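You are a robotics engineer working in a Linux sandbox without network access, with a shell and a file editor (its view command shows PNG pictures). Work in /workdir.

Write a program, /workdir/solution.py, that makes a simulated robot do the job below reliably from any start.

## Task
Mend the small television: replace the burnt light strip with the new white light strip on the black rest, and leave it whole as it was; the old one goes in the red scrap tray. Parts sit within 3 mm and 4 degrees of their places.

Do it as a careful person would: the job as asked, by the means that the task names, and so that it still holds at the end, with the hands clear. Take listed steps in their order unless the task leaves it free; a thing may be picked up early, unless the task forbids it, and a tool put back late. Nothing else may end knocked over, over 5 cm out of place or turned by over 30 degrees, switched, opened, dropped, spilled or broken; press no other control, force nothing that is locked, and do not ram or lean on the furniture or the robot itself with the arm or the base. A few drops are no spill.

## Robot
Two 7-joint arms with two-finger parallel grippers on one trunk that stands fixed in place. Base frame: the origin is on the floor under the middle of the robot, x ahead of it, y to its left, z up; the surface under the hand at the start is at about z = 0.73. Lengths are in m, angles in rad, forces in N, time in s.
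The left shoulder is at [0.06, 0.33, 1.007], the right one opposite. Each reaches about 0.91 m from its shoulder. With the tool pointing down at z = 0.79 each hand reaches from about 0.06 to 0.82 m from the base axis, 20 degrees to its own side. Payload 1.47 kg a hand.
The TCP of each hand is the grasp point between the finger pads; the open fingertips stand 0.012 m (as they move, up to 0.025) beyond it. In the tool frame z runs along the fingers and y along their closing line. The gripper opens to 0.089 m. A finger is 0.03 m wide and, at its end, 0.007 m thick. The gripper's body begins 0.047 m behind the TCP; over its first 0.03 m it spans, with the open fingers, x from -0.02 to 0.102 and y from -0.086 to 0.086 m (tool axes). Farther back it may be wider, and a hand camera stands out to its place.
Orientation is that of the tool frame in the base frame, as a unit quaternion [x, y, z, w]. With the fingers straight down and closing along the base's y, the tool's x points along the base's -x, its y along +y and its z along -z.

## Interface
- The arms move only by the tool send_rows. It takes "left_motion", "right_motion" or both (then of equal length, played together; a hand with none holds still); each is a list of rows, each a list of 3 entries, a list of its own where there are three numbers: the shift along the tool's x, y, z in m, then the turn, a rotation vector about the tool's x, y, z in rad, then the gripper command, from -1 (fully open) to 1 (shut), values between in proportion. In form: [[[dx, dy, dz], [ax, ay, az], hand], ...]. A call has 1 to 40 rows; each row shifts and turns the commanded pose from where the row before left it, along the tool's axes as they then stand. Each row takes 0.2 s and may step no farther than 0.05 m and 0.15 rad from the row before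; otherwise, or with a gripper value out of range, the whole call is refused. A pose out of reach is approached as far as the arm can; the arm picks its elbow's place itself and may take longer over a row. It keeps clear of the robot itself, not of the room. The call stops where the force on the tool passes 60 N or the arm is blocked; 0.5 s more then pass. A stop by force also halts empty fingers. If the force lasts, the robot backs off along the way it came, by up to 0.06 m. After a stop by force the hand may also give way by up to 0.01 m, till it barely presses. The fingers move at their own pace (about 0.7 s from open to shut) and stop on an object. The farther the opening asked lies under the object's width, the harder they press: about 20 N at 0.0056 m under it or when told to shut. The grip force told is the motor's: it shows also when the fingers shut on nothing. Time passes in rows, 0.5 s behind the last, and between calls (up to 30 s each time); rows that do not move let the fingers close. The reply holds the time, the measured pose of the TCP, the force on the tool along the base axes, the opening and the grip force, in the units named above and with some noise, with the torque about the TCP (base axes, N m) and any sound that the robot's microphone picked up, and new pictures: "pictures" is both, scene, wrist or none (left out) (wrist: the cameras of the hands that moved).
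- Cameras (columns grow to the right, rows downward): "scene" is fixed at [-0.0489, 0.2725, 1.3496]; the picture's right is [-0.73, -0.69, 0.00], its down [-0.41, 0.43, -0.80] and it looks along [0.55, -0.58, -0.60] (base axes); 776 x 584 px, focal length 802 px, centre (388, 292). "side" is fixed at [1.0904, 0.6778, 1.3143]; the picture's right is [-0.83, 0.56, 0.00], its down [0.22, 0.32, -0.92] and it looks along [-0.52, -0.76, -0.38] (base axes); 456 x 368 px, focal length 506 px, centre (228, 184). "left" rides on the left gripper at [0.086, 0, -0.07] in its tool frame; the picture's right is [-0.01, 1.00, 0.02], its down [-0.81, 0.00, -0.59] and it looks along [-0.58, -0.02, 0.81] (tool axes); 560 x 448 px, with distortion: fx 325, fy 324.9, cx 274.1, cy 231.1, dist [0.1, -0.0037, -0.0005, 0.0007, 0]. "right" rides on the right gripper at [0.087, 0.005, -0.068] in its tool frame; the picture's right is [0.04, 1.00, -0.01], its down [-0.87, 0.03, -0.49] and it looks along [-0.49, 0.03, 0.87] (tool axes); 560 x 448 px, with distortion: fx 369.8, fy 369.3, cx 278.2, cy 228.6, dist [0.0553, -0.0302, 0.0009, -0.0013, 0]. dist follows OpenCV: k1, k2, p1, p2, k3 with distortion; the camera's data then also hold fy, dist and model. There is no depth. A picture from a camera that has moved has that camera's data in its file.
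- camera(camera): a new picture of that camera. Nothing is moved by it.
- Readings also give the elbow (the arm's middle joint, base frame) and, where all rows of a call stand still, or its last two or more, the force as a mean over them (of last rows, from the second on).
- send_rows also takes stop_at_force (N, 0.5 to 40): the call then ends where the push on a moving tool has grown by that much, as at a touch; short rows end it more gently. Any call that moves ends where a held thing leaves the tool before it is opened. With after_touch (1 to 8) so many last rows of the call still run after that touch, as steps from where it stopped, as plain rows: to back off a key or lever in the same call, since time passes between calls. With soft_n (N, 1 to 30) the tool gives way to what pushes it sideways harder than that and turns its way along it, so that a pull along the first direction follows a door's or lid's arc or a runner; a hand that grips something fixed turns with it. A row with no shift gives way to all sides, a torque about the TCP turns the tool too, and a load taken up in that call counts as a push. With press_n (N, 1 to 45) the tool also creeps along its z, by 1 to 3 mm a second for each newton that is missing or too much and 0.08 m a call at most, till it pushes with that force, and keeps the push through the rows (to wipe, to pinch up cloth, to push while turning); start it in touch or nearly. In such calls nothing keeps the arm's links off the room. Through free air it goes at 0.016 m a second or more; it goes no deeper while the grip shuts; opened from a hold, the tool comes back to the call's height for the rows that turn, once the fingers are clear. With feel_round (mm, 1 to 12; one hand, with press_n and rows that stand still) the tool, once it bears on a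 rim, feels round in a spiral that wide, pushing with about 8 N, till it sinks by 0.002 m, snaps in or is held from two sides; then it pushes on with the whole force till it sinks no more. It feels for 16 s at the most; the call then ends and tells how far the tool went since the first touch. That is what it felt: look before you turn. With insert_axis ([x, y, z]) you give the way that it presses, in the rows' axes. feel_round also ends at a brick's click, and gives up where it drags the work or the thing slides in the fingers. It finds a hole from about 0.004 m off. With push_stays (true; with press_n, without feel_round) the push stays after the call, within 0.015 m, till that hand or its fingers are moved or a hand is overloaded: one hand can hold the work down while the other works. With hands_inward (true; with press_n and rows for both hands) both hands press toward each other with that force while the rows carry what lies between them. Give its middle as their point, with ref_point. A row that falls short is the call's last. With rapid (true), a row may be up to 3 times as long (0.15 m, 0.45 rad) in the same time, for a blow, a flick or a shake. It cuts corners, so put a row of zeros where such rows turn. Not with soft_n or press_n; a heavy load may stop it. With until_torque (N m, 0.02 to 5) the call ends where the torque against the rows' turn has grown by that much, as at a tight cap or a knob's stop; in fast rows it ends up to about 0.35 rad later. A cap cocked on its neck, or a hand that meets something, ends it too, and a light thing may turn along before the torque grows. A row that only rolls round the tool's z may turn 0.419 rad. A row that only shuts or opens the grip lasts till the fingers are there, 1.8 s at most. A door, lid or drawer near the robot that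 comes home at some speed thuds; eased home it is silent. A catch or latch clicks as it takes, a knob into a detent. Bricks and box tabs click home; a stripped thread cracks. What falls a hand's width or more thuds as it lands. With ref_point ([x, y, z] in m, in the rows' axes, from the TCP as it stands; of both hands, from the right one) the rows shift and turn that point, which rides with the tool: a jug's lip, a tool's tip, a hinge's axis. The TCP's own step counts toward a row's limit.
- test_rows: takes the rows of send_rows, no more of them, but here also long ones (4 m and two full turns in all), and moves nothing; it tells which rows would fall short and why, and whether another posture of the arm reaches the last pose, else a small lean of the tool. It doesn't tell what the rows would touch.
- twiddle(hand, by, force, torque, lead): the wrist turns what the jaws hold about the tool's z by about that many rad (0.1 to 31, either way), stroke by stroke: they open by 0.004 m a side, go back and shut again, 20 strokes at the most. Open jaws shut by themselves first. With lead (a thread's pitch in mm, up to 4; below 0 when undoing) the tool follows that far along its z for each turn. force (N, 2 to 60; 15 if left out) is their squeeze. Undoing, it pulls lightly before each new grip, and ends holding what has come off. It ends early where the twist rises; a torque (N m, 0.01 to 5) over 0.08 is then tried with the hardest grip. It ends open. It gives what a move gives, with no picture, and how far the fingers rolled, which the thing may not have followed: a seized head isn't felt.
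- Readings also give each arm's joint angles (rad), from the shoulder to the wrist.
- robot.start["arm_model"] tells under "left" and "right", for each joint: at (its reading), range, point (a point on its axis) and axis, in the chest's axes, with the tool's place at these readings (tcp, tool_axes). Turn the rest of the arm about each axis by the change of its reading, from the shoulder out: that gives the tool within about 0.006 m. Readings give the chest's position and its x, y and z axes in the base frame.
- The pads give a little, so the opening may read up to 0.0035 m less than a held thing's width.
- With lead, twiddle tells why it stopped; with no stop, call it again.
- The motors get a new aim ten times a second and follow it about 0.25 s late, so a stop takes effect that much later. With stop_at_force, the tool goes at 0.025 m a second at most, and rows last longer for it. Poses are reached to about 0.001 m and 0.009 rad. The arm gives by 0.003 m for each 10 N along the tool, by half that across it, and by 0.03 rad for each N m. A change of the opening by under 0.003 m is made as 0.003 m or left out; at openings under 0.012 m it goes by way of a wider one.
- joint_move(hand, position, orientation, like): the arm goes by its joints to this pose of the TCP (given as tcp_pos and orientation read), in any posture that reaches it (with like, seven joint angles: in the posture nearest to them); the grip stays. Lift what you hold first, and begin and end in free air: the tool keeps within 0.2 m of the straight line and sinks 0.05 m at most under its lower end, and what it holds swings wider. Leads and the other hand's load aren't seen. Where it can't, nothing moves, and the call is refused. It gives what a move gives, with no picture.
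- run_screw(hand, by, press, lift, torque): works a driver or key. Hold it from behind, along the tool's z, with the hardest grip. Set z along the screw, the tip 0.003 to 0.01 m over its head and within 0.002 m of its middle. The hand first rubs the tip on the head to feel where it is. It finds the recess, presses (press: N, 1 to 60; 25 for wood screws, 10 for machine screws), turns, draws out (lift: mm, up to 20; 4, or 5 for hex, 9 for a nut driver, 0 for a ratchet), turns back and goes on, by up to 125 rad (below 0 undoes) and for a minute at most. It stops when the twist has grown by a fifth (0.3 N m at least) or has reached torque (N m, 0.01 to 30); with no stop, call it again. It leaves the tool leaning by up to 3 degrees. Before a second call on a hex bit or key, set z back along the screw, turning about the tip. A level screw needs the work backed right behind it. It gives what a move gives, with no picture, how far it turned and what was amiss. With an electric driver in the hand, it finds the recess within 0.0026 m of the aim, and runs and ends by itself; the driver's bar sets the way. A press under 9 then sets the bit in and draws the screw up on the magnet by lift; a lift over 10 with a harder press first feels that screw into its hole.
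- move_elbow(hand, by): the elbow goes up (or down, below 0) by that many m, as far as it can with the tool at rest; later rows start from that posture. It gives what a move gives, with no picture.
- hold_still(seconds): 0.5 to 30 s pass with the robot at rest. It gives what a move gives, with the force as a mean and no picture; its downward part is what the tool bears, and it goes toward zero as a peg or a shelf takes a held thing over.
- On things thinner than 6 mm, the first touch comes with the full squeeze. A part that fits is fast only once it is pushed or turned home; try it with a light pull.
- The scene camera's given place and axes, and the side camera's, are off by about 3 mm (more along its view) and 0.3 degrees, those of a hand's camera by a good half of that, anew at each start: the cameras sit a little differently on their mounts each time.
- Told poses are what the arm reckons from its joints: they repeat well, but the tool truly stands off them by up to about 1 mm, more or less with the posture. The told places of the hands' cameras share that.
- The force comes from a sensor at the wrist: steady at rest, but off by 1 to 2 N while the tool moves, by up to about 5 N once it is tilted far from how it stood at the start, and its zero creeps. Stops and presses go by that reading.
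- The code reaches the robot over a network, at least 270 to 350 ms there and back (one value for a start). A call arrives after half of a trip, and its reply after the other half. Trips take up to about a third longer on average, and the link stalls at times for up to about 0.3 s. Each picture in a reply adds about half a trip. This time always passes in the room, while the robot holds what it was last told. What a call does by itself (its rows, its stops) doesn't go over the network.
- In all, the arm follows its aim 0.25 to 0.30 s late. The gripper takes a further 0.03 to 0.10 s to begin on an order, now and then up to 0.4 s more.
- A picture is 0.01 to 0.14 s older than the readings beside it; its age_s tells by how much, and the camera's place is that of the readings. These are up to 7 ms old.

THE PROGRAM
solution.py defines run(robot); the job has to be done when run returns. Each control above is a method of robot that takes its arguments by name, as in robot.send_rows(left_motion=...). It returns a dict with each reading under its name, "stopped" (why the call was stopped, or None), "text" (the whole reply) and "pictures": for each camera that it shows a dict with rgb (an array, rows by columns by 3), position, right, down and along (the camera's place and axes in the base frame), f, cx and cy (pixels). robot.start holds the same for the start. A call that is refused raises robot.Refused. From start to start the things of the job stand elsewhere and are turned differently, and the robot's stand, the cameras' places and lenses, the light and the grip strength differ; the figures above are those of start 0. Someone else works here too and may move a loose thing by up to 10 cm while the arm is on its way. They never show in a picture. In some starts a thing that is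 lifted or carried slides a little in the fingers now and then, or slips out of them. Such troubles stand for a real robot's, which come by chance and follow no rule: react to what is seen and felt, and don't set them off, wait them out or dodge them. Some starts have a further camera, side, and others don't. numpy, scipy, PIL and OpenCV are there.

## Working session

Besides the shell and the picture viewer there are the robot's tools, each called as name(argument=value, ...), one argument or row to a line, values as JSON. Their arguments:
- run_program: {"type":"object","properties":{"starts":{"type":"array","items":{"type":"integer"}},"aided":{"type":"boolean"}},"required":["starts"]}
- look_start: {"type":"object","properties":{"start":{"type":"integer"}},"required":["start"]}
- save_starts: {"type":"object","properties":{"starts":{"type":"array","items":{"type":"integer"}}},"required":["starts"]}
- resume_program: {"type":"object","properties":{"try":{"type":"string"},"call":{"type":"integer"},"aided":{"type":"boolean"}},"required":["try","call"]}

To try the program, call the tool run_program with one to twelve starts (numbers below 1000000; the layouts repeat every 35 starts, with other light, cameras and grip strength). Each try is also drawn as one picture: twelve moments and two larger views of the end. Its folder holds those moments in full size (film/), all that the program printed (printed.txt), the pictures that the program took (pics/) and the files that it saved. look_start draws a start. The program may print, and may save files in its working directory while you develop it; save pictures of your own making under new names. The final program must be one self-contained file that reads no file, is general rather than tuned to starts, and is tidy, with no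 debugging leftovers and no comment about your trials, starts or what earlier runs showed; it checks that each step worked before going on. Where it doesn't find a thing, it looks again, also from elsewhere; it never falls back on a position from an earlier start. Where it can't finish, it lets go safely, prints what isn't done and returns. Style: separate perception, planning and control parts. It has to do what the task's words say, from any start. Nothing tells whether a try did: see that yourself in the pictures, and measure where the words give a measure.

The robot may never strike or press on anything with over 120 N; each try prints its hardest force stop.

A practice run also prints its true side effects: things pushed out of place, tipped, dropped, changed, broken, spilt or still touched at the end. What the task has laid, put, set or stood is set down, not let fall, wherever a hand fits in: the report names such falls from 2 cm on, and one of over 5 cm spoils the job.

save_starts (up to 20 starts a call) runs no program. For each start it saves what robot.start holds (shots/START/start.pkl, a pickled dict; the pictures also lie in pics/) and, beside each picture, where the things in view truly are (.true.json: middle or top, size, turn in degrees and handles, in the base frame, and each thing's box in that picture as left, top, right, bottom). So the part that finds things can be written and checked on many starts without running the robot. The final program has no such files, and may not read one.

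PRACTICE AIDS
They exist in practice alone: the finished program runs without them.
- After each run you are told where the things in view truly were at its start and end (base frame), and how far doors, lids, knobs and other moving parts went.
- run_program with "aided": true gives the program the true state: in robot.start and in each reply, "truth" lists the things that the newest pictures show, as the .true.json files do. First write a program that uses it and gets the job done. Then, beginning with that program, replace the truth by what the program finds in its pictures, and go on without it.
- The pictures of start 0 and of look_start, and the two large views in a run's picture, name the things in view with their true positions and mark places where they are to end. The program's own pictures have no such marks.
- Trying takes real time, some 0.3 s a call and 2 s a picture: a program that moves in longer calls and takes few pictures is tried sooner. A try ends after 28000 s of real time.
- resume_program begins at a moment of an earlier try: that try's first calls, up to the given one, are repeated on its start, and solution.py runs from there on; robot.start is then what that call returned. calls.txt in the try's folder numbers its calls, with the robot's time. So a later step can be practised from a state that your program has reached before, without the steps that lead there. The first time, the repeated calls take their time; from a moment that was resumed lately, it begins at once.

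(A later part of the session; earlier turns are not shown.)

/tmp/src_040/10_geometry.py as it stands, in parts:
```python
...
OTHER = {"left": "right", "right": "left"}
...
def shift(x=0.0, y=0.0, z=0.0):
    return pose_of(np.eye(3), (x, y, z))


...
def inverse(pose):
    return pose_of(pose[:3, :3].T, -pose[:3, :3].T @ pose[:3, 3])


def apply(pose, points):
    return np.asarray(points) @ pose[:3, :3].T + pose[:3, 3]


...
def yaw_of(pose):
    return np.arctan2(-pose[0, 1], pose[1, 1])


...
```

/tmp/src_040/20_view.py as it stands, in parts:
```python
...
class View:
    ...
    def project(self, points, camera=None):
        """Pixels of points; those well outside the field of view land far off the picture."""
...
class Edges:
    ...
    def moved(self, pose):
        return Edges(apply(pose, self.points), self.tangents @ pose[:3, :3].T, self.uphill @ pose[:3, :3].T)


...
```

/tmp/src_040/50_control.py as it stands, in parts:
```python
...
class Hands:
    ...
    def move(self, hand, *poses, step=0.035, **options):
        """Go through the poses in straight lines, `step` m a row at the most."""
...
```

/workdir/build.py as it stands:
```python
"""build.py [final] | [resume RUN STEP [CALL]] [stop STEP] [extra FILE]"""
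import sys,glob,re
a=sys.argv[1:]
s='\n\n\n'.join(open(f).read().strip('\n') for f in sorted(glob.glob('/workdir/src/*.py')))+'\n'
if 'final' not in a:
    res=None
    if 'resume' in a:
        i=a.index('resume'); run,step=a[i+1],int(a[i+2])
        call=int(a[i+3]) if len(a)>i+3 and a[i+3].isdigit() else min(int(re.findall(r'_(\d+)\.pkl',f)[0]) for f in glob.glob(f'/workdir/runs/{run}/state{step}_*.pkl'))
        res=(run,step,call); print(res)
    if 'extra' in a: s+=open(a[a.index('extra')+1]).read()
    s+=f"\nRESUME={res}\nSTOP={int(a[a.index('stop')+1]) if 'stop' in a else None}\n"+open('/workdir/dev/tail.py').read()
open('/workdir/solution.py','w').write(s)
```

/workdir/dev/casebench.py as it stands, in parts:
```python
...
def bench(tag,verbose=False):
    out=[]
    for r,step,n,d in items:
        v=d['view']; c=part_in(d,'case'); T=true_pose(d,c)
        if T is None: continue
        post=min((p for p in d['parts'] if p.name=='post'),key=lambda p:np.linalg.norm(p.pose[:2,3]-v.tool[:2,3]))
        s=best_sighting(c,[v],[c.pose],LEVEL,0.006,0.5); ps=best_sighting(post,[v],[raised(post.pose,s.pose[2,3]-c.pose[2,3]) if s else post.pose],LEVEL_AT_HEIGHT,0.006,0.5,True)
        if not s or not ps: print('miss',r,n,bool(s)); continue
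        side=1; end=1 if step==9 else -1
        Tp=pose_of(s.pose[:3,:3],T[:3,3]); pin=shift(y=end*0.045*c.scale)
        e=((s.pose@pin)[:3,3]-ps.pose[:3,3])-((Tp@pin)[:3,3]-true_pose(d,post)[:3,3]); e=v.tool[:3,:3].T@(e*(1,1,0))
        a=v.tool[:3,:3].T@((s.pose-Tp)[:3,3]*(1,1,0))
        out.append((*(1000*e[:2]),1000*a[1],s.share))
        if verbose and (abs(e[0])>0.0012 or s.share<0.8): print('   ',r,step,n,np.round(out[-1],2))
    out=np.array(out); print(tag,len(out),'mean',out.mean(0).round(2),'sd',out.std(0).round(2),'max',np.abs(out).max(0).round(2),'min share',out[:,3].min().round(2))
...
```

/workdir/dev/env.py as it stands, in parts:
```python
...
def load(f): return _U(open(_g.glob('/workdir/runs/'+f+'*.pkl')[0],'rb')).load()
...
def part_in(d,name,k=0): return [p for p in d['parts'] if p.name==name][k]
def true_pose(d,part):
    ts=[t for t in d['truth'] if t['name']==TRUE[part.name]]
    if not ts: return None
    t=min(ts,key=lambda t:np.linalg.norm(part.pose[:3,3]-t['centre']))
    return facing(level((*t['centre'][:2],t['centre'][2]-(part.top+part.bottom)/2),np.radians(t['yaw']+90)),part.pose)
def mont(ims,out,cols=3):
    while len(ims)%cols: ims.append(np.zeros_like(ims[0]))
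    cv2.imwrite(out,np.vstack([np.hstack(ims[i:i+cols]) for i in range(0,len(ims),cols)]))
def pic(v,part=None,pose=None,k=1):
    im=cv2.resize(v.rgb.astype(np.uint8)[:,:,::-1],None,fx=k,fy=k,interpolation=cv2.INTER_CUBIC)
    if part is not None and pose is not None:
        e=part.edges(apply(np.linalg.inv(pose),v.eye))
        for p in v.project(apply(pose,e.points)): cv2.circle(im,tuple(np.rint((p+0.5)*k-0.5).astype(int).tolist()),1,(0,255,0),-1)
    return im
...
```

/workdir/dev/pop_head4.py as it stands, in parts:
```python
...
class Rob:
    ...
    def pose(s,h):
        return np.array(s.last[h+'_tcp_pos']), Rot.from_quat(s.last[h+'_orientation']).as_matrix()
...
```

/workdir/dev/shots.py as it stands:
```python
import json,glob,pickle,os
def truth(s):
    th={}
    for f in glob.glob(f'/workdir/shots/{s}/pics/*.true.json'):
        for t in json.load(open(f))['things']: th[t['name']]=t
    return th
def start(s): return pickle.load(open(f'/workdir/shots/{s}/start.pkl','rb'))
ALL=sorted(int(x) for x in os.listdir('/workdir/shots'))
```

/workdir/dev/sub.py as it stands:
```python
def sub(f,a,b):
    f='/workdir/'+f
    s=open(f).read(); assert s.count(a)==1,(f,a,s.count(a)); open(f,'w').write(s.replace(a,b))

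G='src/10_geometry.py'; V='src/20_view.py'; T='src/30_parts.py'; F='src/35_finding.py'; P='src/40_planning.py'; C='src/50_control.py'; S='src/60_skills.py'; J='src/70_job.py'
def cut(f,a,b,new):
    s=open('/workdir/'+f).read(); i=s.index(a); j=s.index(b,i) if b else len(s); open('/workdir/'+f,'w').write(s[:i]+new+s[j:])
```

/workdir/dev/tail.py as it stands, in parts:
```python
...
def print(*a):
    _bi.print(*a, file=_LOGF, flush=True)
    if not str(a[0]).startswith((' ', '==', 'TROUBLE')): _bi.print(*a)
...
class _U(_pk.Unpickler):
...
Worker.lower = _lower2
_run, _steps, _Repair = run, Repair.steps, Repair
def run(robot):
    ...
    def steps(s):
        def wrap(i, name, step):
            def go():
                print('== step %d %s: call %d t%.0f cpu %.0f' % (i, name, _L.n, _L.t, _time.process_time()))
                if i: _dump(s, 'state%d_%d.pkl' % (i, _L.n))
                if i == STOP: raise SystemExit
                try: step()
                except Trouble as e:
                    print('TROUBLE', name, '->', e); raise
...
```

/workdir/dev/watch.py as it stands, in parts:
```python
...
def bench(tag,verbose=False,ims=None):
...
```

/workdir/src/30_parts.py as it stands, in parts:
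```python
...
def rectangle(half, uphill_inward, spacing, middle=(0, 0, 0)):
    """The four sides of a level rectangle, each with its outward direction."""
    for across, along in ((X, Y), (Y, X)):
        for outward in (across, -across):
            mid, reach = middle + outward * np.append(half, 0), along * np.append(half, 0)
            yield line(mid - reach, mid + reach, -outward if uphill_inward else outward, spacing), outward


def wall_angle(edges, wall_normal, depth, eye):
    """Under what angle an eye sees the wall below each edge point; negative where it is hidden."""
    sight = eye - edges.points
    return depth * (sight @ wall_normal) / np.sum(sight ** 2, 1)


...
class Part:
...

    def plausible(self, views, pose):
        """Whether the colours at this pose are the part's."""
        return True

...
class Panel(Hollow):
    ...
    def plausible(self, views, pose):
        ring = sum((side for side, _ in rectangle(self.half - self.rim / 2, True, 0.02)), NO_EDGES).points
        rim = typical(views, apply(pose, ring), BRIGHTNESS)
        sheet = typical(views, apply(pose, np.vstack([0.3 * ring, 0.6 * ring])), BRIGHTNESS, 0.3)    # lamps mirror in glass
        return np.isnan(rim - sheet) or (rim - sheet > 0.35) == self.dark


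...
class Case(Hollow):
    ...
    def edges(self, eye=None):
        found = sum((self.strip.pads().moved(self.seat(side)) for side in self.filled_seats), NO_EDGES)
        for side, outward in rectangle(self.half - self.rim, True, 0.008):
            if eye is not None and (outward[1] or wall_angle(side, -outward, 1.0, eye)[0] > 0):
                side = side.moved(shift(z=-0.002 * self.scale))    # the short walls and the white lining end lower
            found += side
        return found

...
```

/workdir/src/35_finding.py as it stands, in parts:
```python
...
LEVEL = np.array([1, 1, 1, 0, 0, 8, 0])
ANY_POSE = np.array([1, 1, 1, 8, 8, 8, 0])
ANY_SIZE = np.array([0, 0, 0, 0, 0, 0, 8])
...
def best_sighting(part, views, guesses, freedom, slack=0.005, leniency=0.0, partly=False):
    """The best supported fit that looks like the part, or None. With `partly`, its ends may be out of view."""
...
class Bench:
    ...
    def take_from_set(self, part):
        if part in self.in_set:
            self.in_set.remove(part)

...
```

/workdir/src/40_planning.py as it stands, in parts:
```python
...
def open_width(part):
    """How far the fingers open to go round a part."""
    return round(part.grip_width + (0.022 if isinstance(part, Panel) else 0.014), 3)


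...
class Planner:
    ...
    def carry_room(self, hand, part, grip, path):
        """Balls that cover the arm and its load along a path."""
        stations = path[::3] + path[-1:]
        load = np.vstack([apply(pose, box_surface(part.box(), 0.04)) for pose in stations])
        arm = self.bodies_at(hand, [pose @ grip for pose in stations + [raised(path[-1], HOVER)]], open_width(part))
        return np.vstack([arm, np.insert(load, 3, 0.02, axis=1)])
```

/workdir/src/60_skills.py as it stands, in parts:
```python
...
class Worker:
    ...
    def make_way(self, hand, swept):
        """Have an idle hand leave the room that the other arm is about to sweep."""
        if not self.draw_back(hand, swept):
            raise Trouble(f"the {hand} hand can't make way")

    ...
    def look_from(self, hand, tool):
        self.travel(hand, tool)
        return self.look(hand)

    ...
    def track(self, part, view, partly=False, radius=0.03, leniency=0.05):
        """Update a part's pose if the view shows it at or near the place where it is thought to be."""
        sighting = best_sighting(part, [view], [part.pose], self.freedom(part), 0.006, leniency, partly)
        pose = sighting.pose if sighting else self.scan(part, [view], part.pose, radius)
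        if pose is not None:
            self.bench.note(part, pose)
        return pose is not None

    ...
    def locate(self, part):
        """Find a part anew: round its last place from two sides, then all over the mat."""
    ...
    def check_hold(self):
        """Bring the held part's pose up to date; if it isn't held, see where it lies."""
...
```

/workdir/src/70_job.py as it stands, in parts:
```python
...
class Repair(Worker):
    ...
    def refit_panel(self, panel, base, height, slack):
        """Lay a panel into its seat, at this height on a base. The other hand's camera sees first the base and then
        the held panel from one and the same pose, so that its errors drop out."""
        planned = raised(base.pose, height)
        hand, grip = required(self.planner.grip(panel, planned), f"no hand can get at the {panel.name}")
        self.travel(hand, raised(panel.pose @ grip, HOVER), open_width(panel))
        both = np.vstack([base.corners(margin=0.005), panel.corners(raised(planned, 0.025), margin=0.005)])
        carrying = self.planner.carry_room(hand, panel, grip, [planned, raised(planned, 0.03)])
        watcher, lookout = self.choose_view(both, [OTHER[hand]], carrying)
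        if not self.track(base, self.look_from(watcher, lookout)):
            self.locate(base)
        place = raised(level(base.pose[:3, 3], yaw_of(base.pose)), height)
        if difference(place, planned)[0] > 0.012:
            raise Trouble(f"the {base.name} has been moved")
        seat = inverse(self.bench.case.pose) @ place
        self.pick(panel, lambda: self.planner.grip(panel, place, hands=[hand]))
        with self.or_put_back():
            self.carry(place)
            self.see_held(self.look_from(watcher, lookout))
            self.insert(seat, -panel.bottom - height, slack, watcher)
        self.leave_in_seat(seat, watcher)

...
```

View /tmp/m.png

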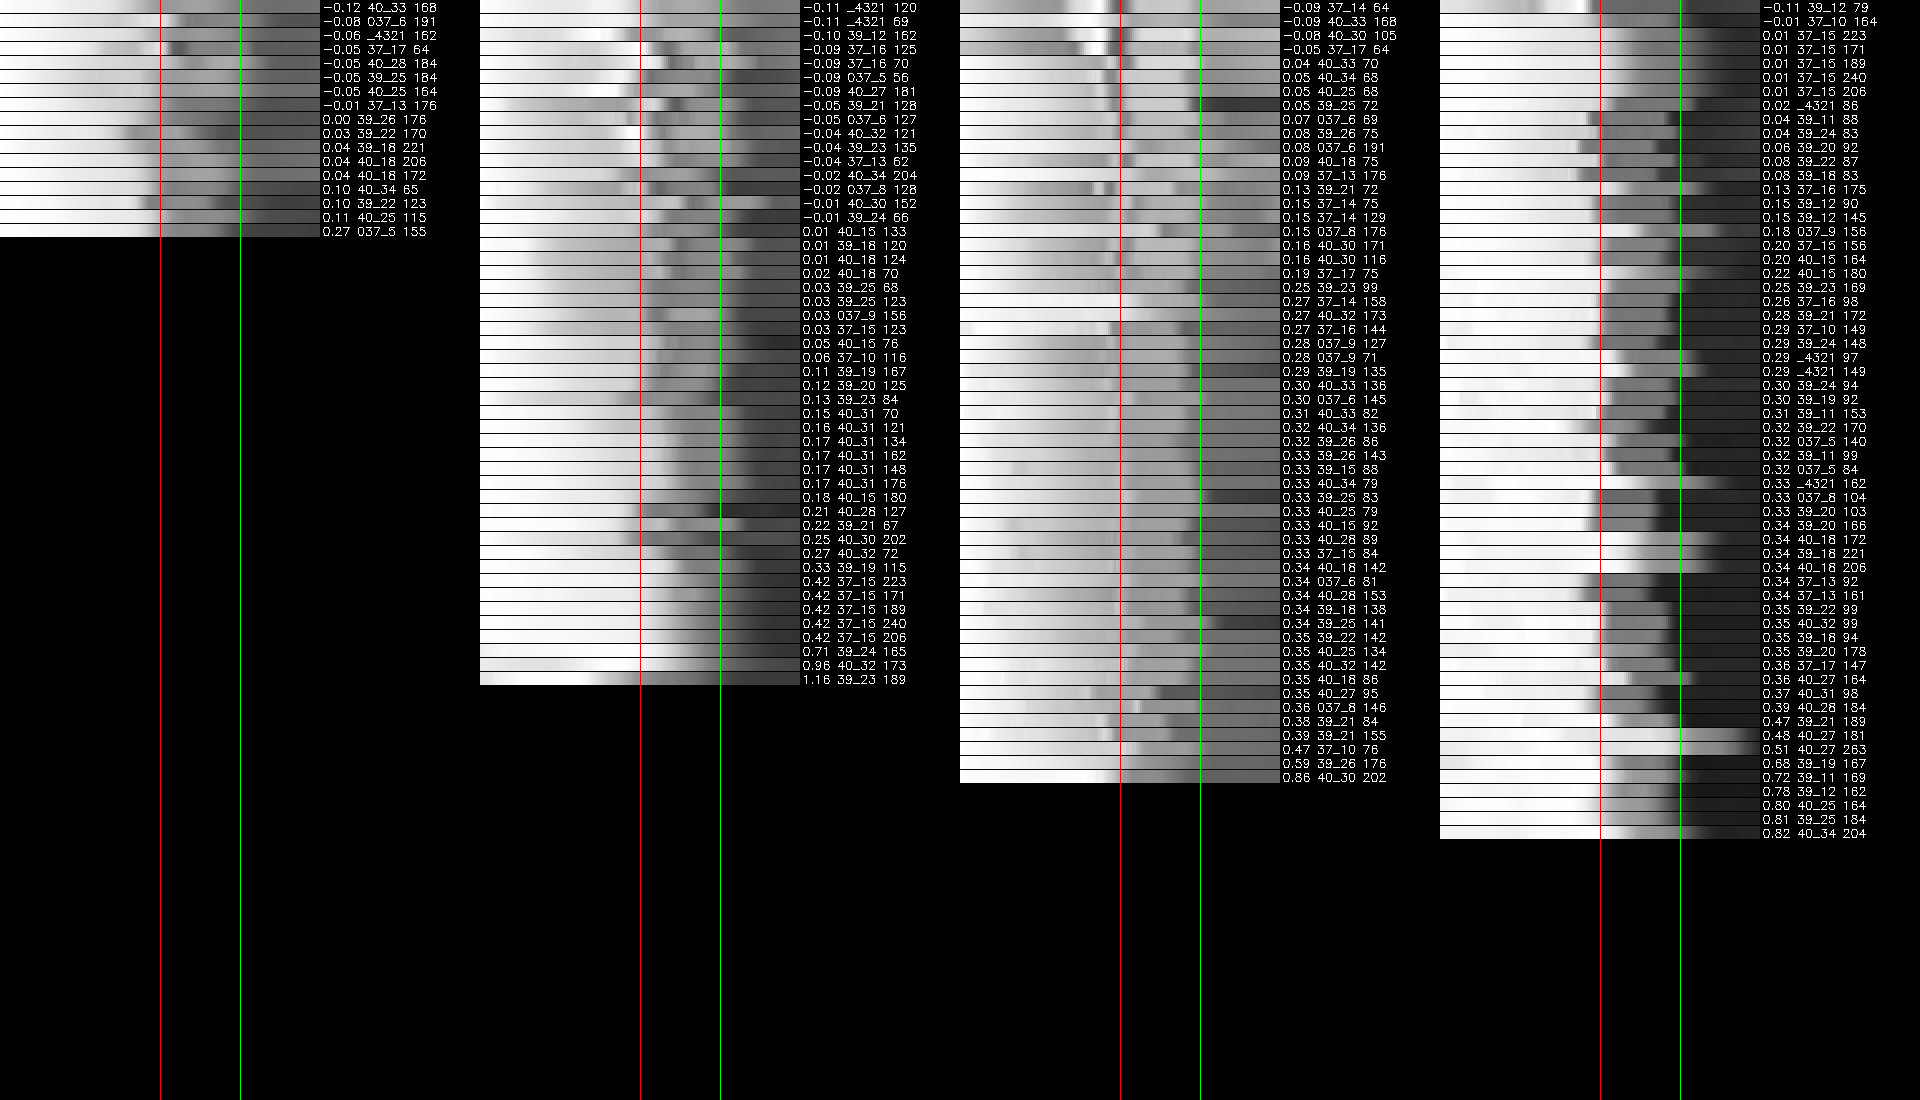

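```bash
cd /workdir && cat > /tmp/a.py <<'EOF'
exec(open('/workdir/dev/watch.py').read())
bench('now',True)
exec(open('/workdir/dev/casebench.py').read().split("if __name__")[0])
bench('posts',True)
EOF
sed -i 's/LEVEL,0.006,0.5)/LEVEL,0.006,0.15)/; s/0.006,0.5,True)/0.006,0.15,True)/' dev/casebench.py
python /tmp/a.py | grep -v miss | tail -8
cat > /tmp/e.py <<'EOF'
exec(open('/workdir/dev/sub.py').read())
cut(T,'''        for side, outward in rectangle(self.half - self.rim, True, 0.008):''','''    def plausible(self, views, pose):
        return not self.filled''','''        for (inner, outward), (outer, _) in zip(rectangle(self.half - self.rim, True, 0.008), rectangle(self.half, True, 0.008)):
            lining_shows = eye is None or wall_angle(inner, -outward, 1.0, eye)[0] > 0
            found += inner.moved(shift(z=-0.0022 * self.scale)) if lining_shows else outer
        return found

''')
EOF
python /tmp/e.py; python /tmp/a.py | grep -v miss
```

```text
now 31 mean [ -0.21  -0.04  -0.41   0.03   0.93 189.  ] sd [ 0.6   1.08  1.02  0.39  0.06 21.75] max [  2.25   2.12   3.19   1.08   1.   218.  ] min share 0.82
    037_start8 9 146 [1.36 0.85 0.36 0.97]
    039_start20 10 166 [-1.41 -0.02  0.23  1.  ]
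    039_start22 10 155 [ 1.3  -0.8  -0.44  1.  ]
    039_start23 9 156 [1.59 0.69 0.48 1.  ]
    040_start34 10 176 [ 1.58 -0.24 -0.18  1.  ]
    040_start34 10 183 [1.62 0.13 0.66 1.  ]
posts 66 mean [ 0.24 -0.06  0.02  0.98] sd [0.65 0.45 0.65 0.03] max [1.62 1.09 1.83 1.  ] min share 0.87
    039_start11 [ -0.06   1.51  -0.85  -0.15   0.87 196.  ] 1.0
    039_start23 [  2.48   0.47  -1.45  -0.8    1.   223.  ] 0.77
    039_start24 [  1.27  -1.    -0.15   0.22   0.97 190.  ] 0.98
    039_start26 [ -0.49  -1.28  -0.45   0.16   0.94 186.  ] 1.0
    040_start15 [  1.26   1.7   -2.41   0.01   1.   194.  ] 1.0
    040_start32 [  4.88  -1.93  -3.06   0.05   1.   214.  ] 1.0
now 31 mean [  0.15   0.16  -0.68   0.03   0.96 193.26] sd [ 1.09  0.75  0.76  0.38  0.05 21.69] max [  4.88   1.93   3.06   1.06   1.   223.  ] min share 0.87
    039_start20 10 166 [-1.46 -0.02  0.22  1.  ]
    039_start22 10 155 [ 1.24 -0.81 -0.46  1.  ]
    039_start23 9 156 [1.53 0.68 0.47 1.  ]
    040_start32 10 155 [-1.22  0.49  0.47  1.  ]
    040_start34 10 176 [ 1.51 -0.24 -0.18  1.  ]
    040_start34 10 183 [1.57 0.13 0.66 1.  ]
posts 66 mean [ 0.15 -0.06  0.02  1.  ] sd [0.65 0.45 0.65 0.  ] max [1.57 1.13 1.81 1.  ] min share 1.0
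```

```bash
cd /workdir && cat > /tmp/b.py <<'EOF'
exec(open('/workdir/dev/watch.py').read())
ims=[]
for k,d,d2 in items:
    if k in ('040_start32','039_start23') and len(ims)<4:
      for dd,nm,fr in ((d,'case',LEVEL),(d2,'diffuser',ANY_POSE)):
        c=part_in(dd,nm); v=dd['view']; T=true_pose(dd,c)
        s=best_sighting(c,[v],[c.pose],fr,0.006,0.05)
        print(k,nm,1000*T[:3,:3].T@(s.pose-T)[:3,3],1000*T[:3,:3].T@(c.pose-T)[:3,3],apply(inverse(T),v.eye))
        im=pic(v,c,s.pose,3); m=(v.project(s.pose[:3,3])*3).astype(int)
        im=cv2.copyMakeBorder(im,350,350,450,450,0)[m[1]:m[1]+700,m[0]:m[0]+900]; ims.append(im)
mont(ims,'/tmp/m.png',2)
EOF
python /tmp/b.py
```

```text
039_start23 case [ 3.2686  0.6292 -1.6212] [ 0.5336  0.7512 -0.8356] [-0.3889  0.0595  0.2651]
039_start23 diffuser [ 0.7829  0.1758 -0.1693] [ 0.977   0.6532 -0.0844] [-0.3921  0.0528  0.2441]
040_start32 case [ 0.8736 -0.51   -0.2323] [-0.2034 -0.5868 -0.3256] [-0.4254  0.2211  0.3634]
040_start32 diffuser [-4.0093  1.4242  2.825 ] [-3.534   1.3161  2.3559] [-0.425   0.22    0.3407]
```

View /tmp/m.png

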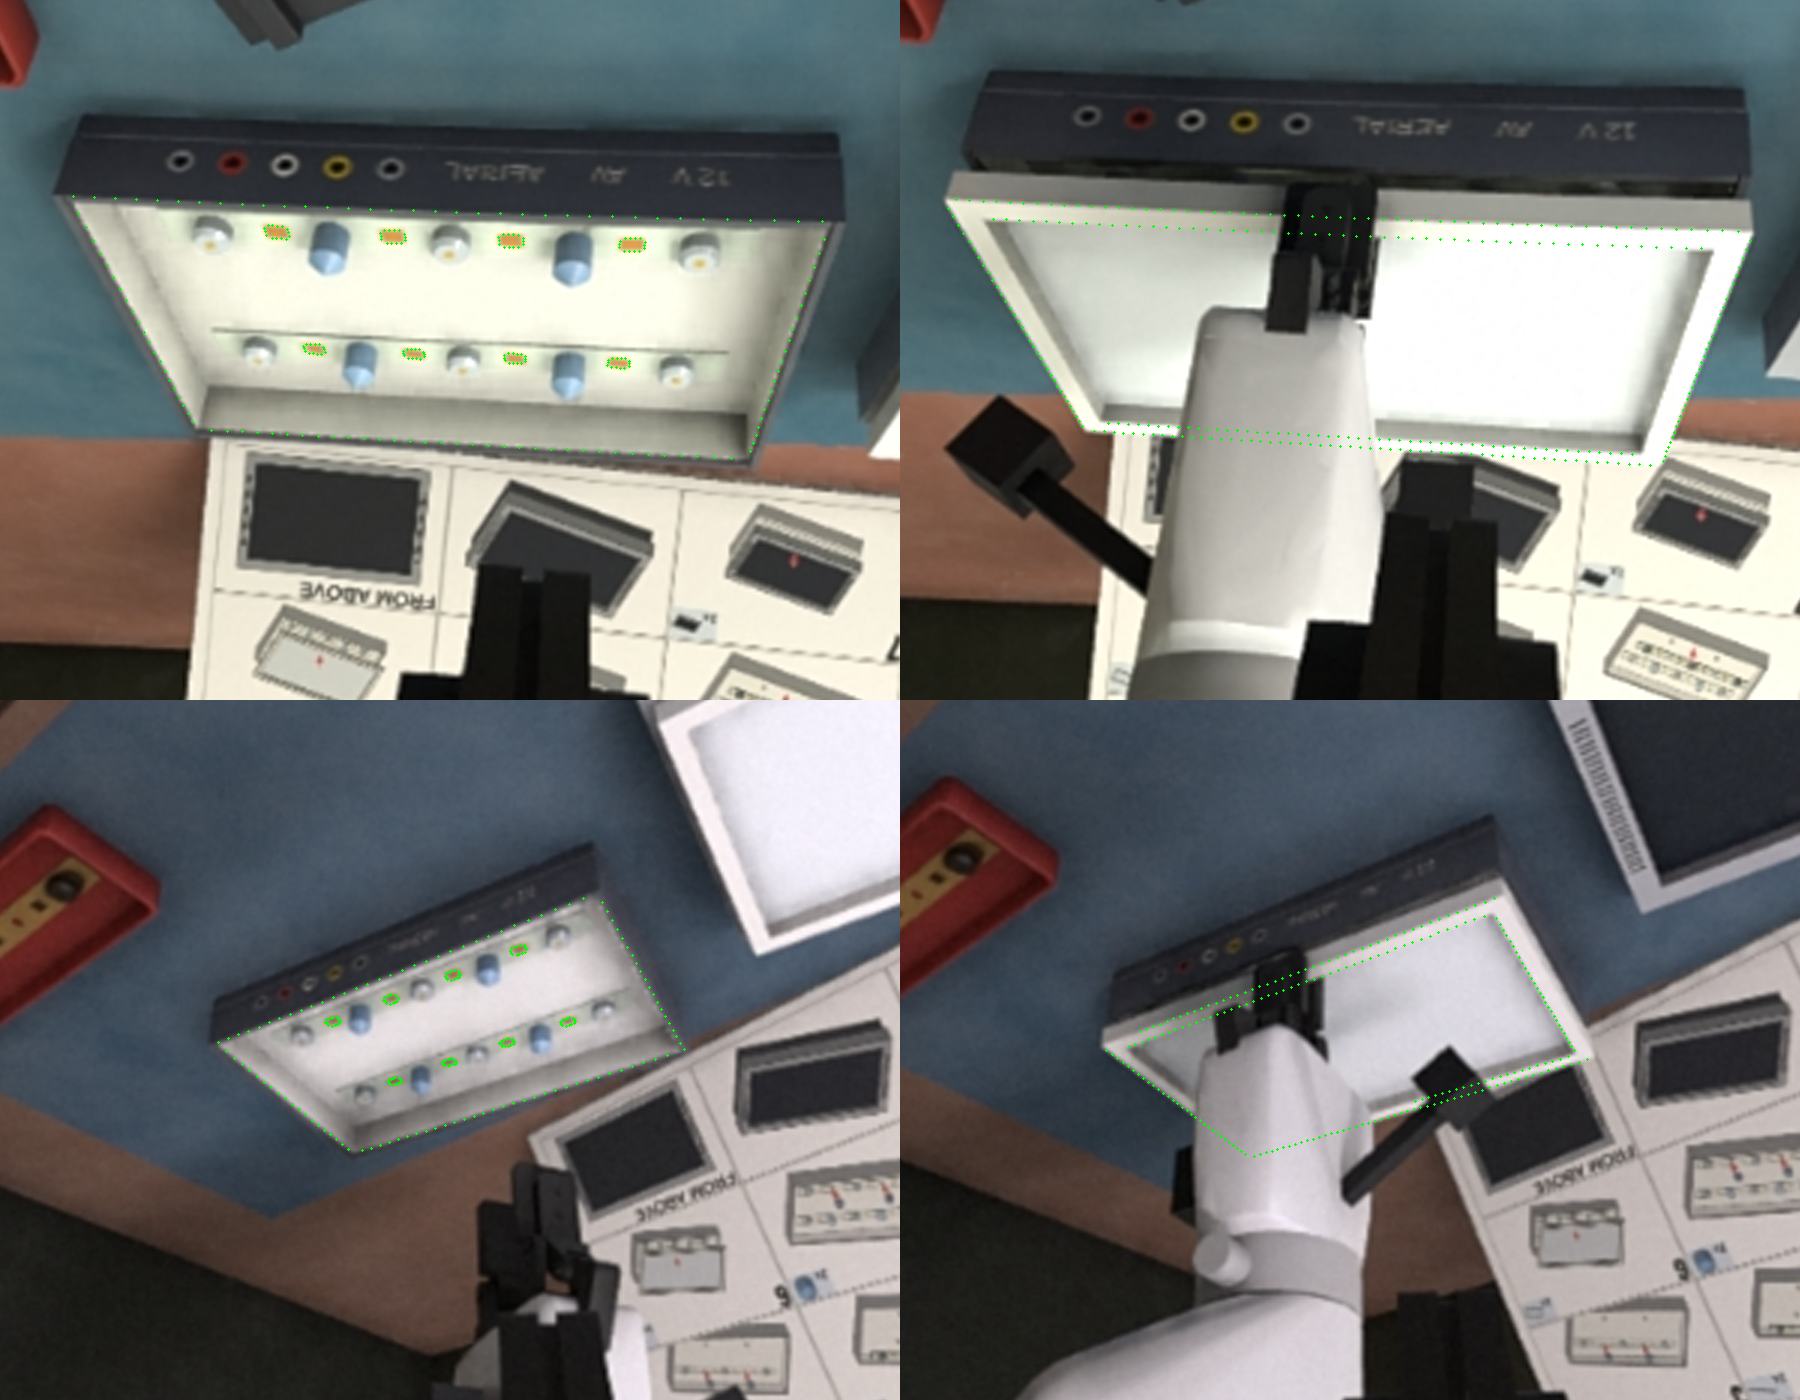

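```bash
cd /workdir && cat > dev/watch.py <<'EOF'
exec(open('/workdir/dev/env.py').read())
import re
items=[]
NM={11:('case','diffuser'),12:('diffuser','screen')}
for r in sorted(_g.glob('/workdir/runs/03[79]_*'))+sorted(_g.glob('/workdir/runs/040*')):
    step=0; base=None; had=set()
    for l in open(r+'/log.txt'):
        if l.startswith('== step'): step=int(l.split()[2]); base=None
        m=re.match(r'  (\d+) look (\w+)',l)
        if m: n=int(m[1]); cam=m[2]
        if step in NM and step not in had:
            if 'saw '+NM[step][0] in l and base is None: base=n; w=cam
            elif 'saw '+NM[step][1] in l and base and cam==w:
                had.add(step); k=r.split('/')[-1]; items.append((k,step,load(k+'/v%03d'%base),load(k+'/v%03d'%n)))
def bench(size,verbose=False):
  for st in NM:
    out=[]
    for k,step,d,d2 in items:
        if step!=st: continue
        c=part_in(d,NM[step][0]); T=true_pose(d,c); p=part_in(d2,NM[step][1]); T2=true_pose(d2,p)
        s=best_sighting(c,[d['view']],[c.pose],(LEVEL if step==11 else ANY_POSE)+size*ANY_SIZE,0.006,0.05); g=p.pose
        for _ in range(3):
            s2=best_sighting(p,[d2['view']],[g],ANY_POSE+size*ANY_SIZE,0.006,0.05)
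            if s2: g=s2.pose
        if not s or not s2: print('miss',k,bool(s)); continue
        e=1000*T[:3,:3].T@((s.pose-T)[:3,3]-(s2.pose-T2)[:3,3]); y=np.degrees(yaw_of(s.pose)-yaw_of(T)-yaw_of(s2.pose)+yaw_of(T2))
        out.append((*e,y,s.share,s2.share))
        if verbose and np.abs(e[:2]).max()>1.5: print('   ',k,np.round(out[-1],2))
    out=np.array(out); print(size,st,len(out),'mean',out.mean(0).round(2),'sd',out.std(0).round(2),'max',np.abs(out).max(0)[:4].round(2))
EOF
cat > /tmp/a.py <<'EOF'
exec(open('/workdir/dev/watch.py').read())
for s in (0,0.35,0.7,1.5): bench(s,True)
EOF
python /tmp/a.py
```

```text
    039_start23 [ 2.34  0.3  -1.58 -0.32  1.    0.79]
    039_start24 [ 1.9  -0.24 -0.19  0.19  0.97  1.  ]
    040_start32 [ 4.21 -2.41 -3.13  0.05  1.    0.97]
0 11 30 mean [ 0.15  0.02 -0.6   0.01  0.96  0.99] sd [1.05 0.64 0.81 0.38 0.05 0.04] max [4.21 2.41 3.13 1.09]
0 12 30 mean [ 0.06 -0.27  0.43 -0.03  0.98  0.96] sd [0.54 0.52 1.16 0.32 0.06 0.06] max [1.28 1.22 4.68 0.63]
    039_start23 [ 2.66  0.12 -1.68 -0.28  1.    0.79]
    040_start32 [ 2.49 -1.53 -1.81  0.05  1.    0.97]
0.35 11 30 mean [ 0.09 -0.13 -0.48  0.01  0.96  0.99] sd [0.83 0.57 0.67 0.37 0.05 0.04] max [2.66 1.53 1.92 1.08]
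    040_start15 [ 1.87 -0.38 -2.92  0.06  1.    0.91]
    040_start32 [-2.    1.08  1.81  0.18  0.97  1.  ]
0.35 12 30 mean [ 0.03 -0.12  0.18 -0.03  0.98  0.96] sd [0.69 0.55 1.13 0.32 0.06 0.05] max [2.   1.36 4.45 0.62]
    039_start11 [-0.18  3.18 -2.58 -0.17  0.87  1.  ]
    039_start23 [ 7.55 -0.57 -4.36 -0.29  1.    0.79]
    039_start25 [ 0.51 -2.32  0.69  0.1   0.87  1.  ]
    040_start30 [-0.31 -1.93 -0.09 -0.3   0.89  1.  ]
    040_start4321 [-0.32 -1.68  0.62  0.22  0.95  0.94]
0.7 11 30 mean [ 0.18 -0.1  -0.5   0.01  0.96  0.99] sd [1.45 1.02 1.08 0.38 0.05 0.04] max [7.55 3.18 4.36 1.09]
    039_start19 [-0.43 -1.54 -0.59  0.16  0.98  0.77]
    039_start21 [-0.05  1.94 -1.44 -0.29  1.    0.93]
    039_start23 [ 1.63 -0.38  0.16  0.62  0.82  0.88]
    040_start32 [-2.97  1.61  2.52  0.16  0.97  1.  ]
0.7 12 30 mean [-0.04 -0.07  0.   -0.03  0.98  0.96] sd [0.83 0.81 1.14 0.32 0.06 0.05] max [2.97 1.94 3.92 0.62]
    039_start12 [ 0.09  1.88 -1.56  0.24  0.89  1.  ]
    039_start25 [ 0.68 -3.04  1.13  0.1   0.87  1.  ]
    040_start30 [ 0.04 -2.8  -0.58 -0.3   0.89  1.  ]
    040_start34 [-0.03 -1.99  0.84  0.76  0.9   0.98]
    040_start4321 [-0.11 -2.41  1.45  0.22  0.95  0.94]
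1.5 11 30 mean [-0.13 -0.11 -0.23  0.01  0.96  0.99] sd [0.44 1.17 0.97 0.38 0.05 0.04] max [0.99 3.04 2.02 1.09]
    037_start13 [-1.17 -1.6  -2.23 -0.31  1.    1.  ]
    039_start19 [-0.57 -2.03 -0.33  0.14  0.98  0.77]
    039_start23 [ 2.15 -0.45 -0.13  0.63  0.82  0.88]
    040_start15 [ 4.12 -3.44 -2.89  0.29  1.    0.89]
    040_start30 [ 0.09 -1.93 -0.45  0.5   0.97  0.97]
    040_start32 [-3.48  1.89  2.9   0.15  0.97  1.  ]
1.5 12 30 mean [ 0.02 -0.23 -0.09 -0.02  0.98  0.96] sd [1.2  1.12 1.32 0.32 0.06 0.06] max [4.12 3.44 3.4  0.63]
```

```bash
cd /workdir && cat > /tmp/e.py <<'EOF'
exec(open('/workdir/dev/sub.py').read())
sub(J,'''        if not self.track(base, self.look_from(watcher, lookout)):
            self.locate(base)
''','''        view = self.look_from(watcher, lookout)
        self.vain_eyes.append(view.eye)    # should this attempt fail
        if not self.track(base, view):
            self.locate(base)
''')
sub('dev/tail.py','''_run, _steps, _Repair''','''if DROPS:
    _move_held = Worker.move_held
    _rng = None; _plan = None; _cnt = {}
    def _move_held2(s, *poses, step=0.025):
        global _rng, _plan
        if _rng is None:
            _rng = np.random.default_rng(int(abs(s.bench.table) * 1e7))
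            _plan = [DROPS[i] for i in _rng.permutation(len(DROPS))[:NDROPS]]; print('DROPS', _plan)
        hand, part, grip = vars(s.hold).values()
        if len(poses) > 2 and _STEP in _plan:
            _plan.remove(_STEP)
            k = int(_rng.integers(2, len(poses) + 1)); print('DROP', part.name, k, len(poses))
            s.make_way(OTHER[hand], s.planner.carry_room(hand, part, grip, list(poses)))
            s.bench.take_from_set(part)
            s.hands.move(hand, *(p @ grip for p in poses[:k]), step=step)
            s.hands.asked_openings[hand] = open_width(part)
            s.hands.move(hand, *[poses[min(k, len(poses) - 1)] @ grip] * 3, step=step)
            s.hands.readings[hand + '_gripper_width'] = 0.0
            s.check_hold()
        _move_held(s, *poses, step=step)
    Worker.move_held = _move_held2
_run, _steps, _Repair''')
sub('dev/tail.py','''            def go():
''','''            def go():
                global _STEP; _STEP = i
''')
sub('build.py','''    s+=f"\\nRESUME''','''    s+=f"\\nDROPS,NDROPS={(eval(a[a.index('drops')+1]),int(a[a.index('drops')+2])) if 'drops' in a else (None,0)}"
    s+=f"\\nRESUME''')
EOF
python /tmp/e.py; python build.py drops '[2,3,5,6,7,8,9,10,11,12]' 3 && python -c "import solution"
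```

```text
(no output)
```

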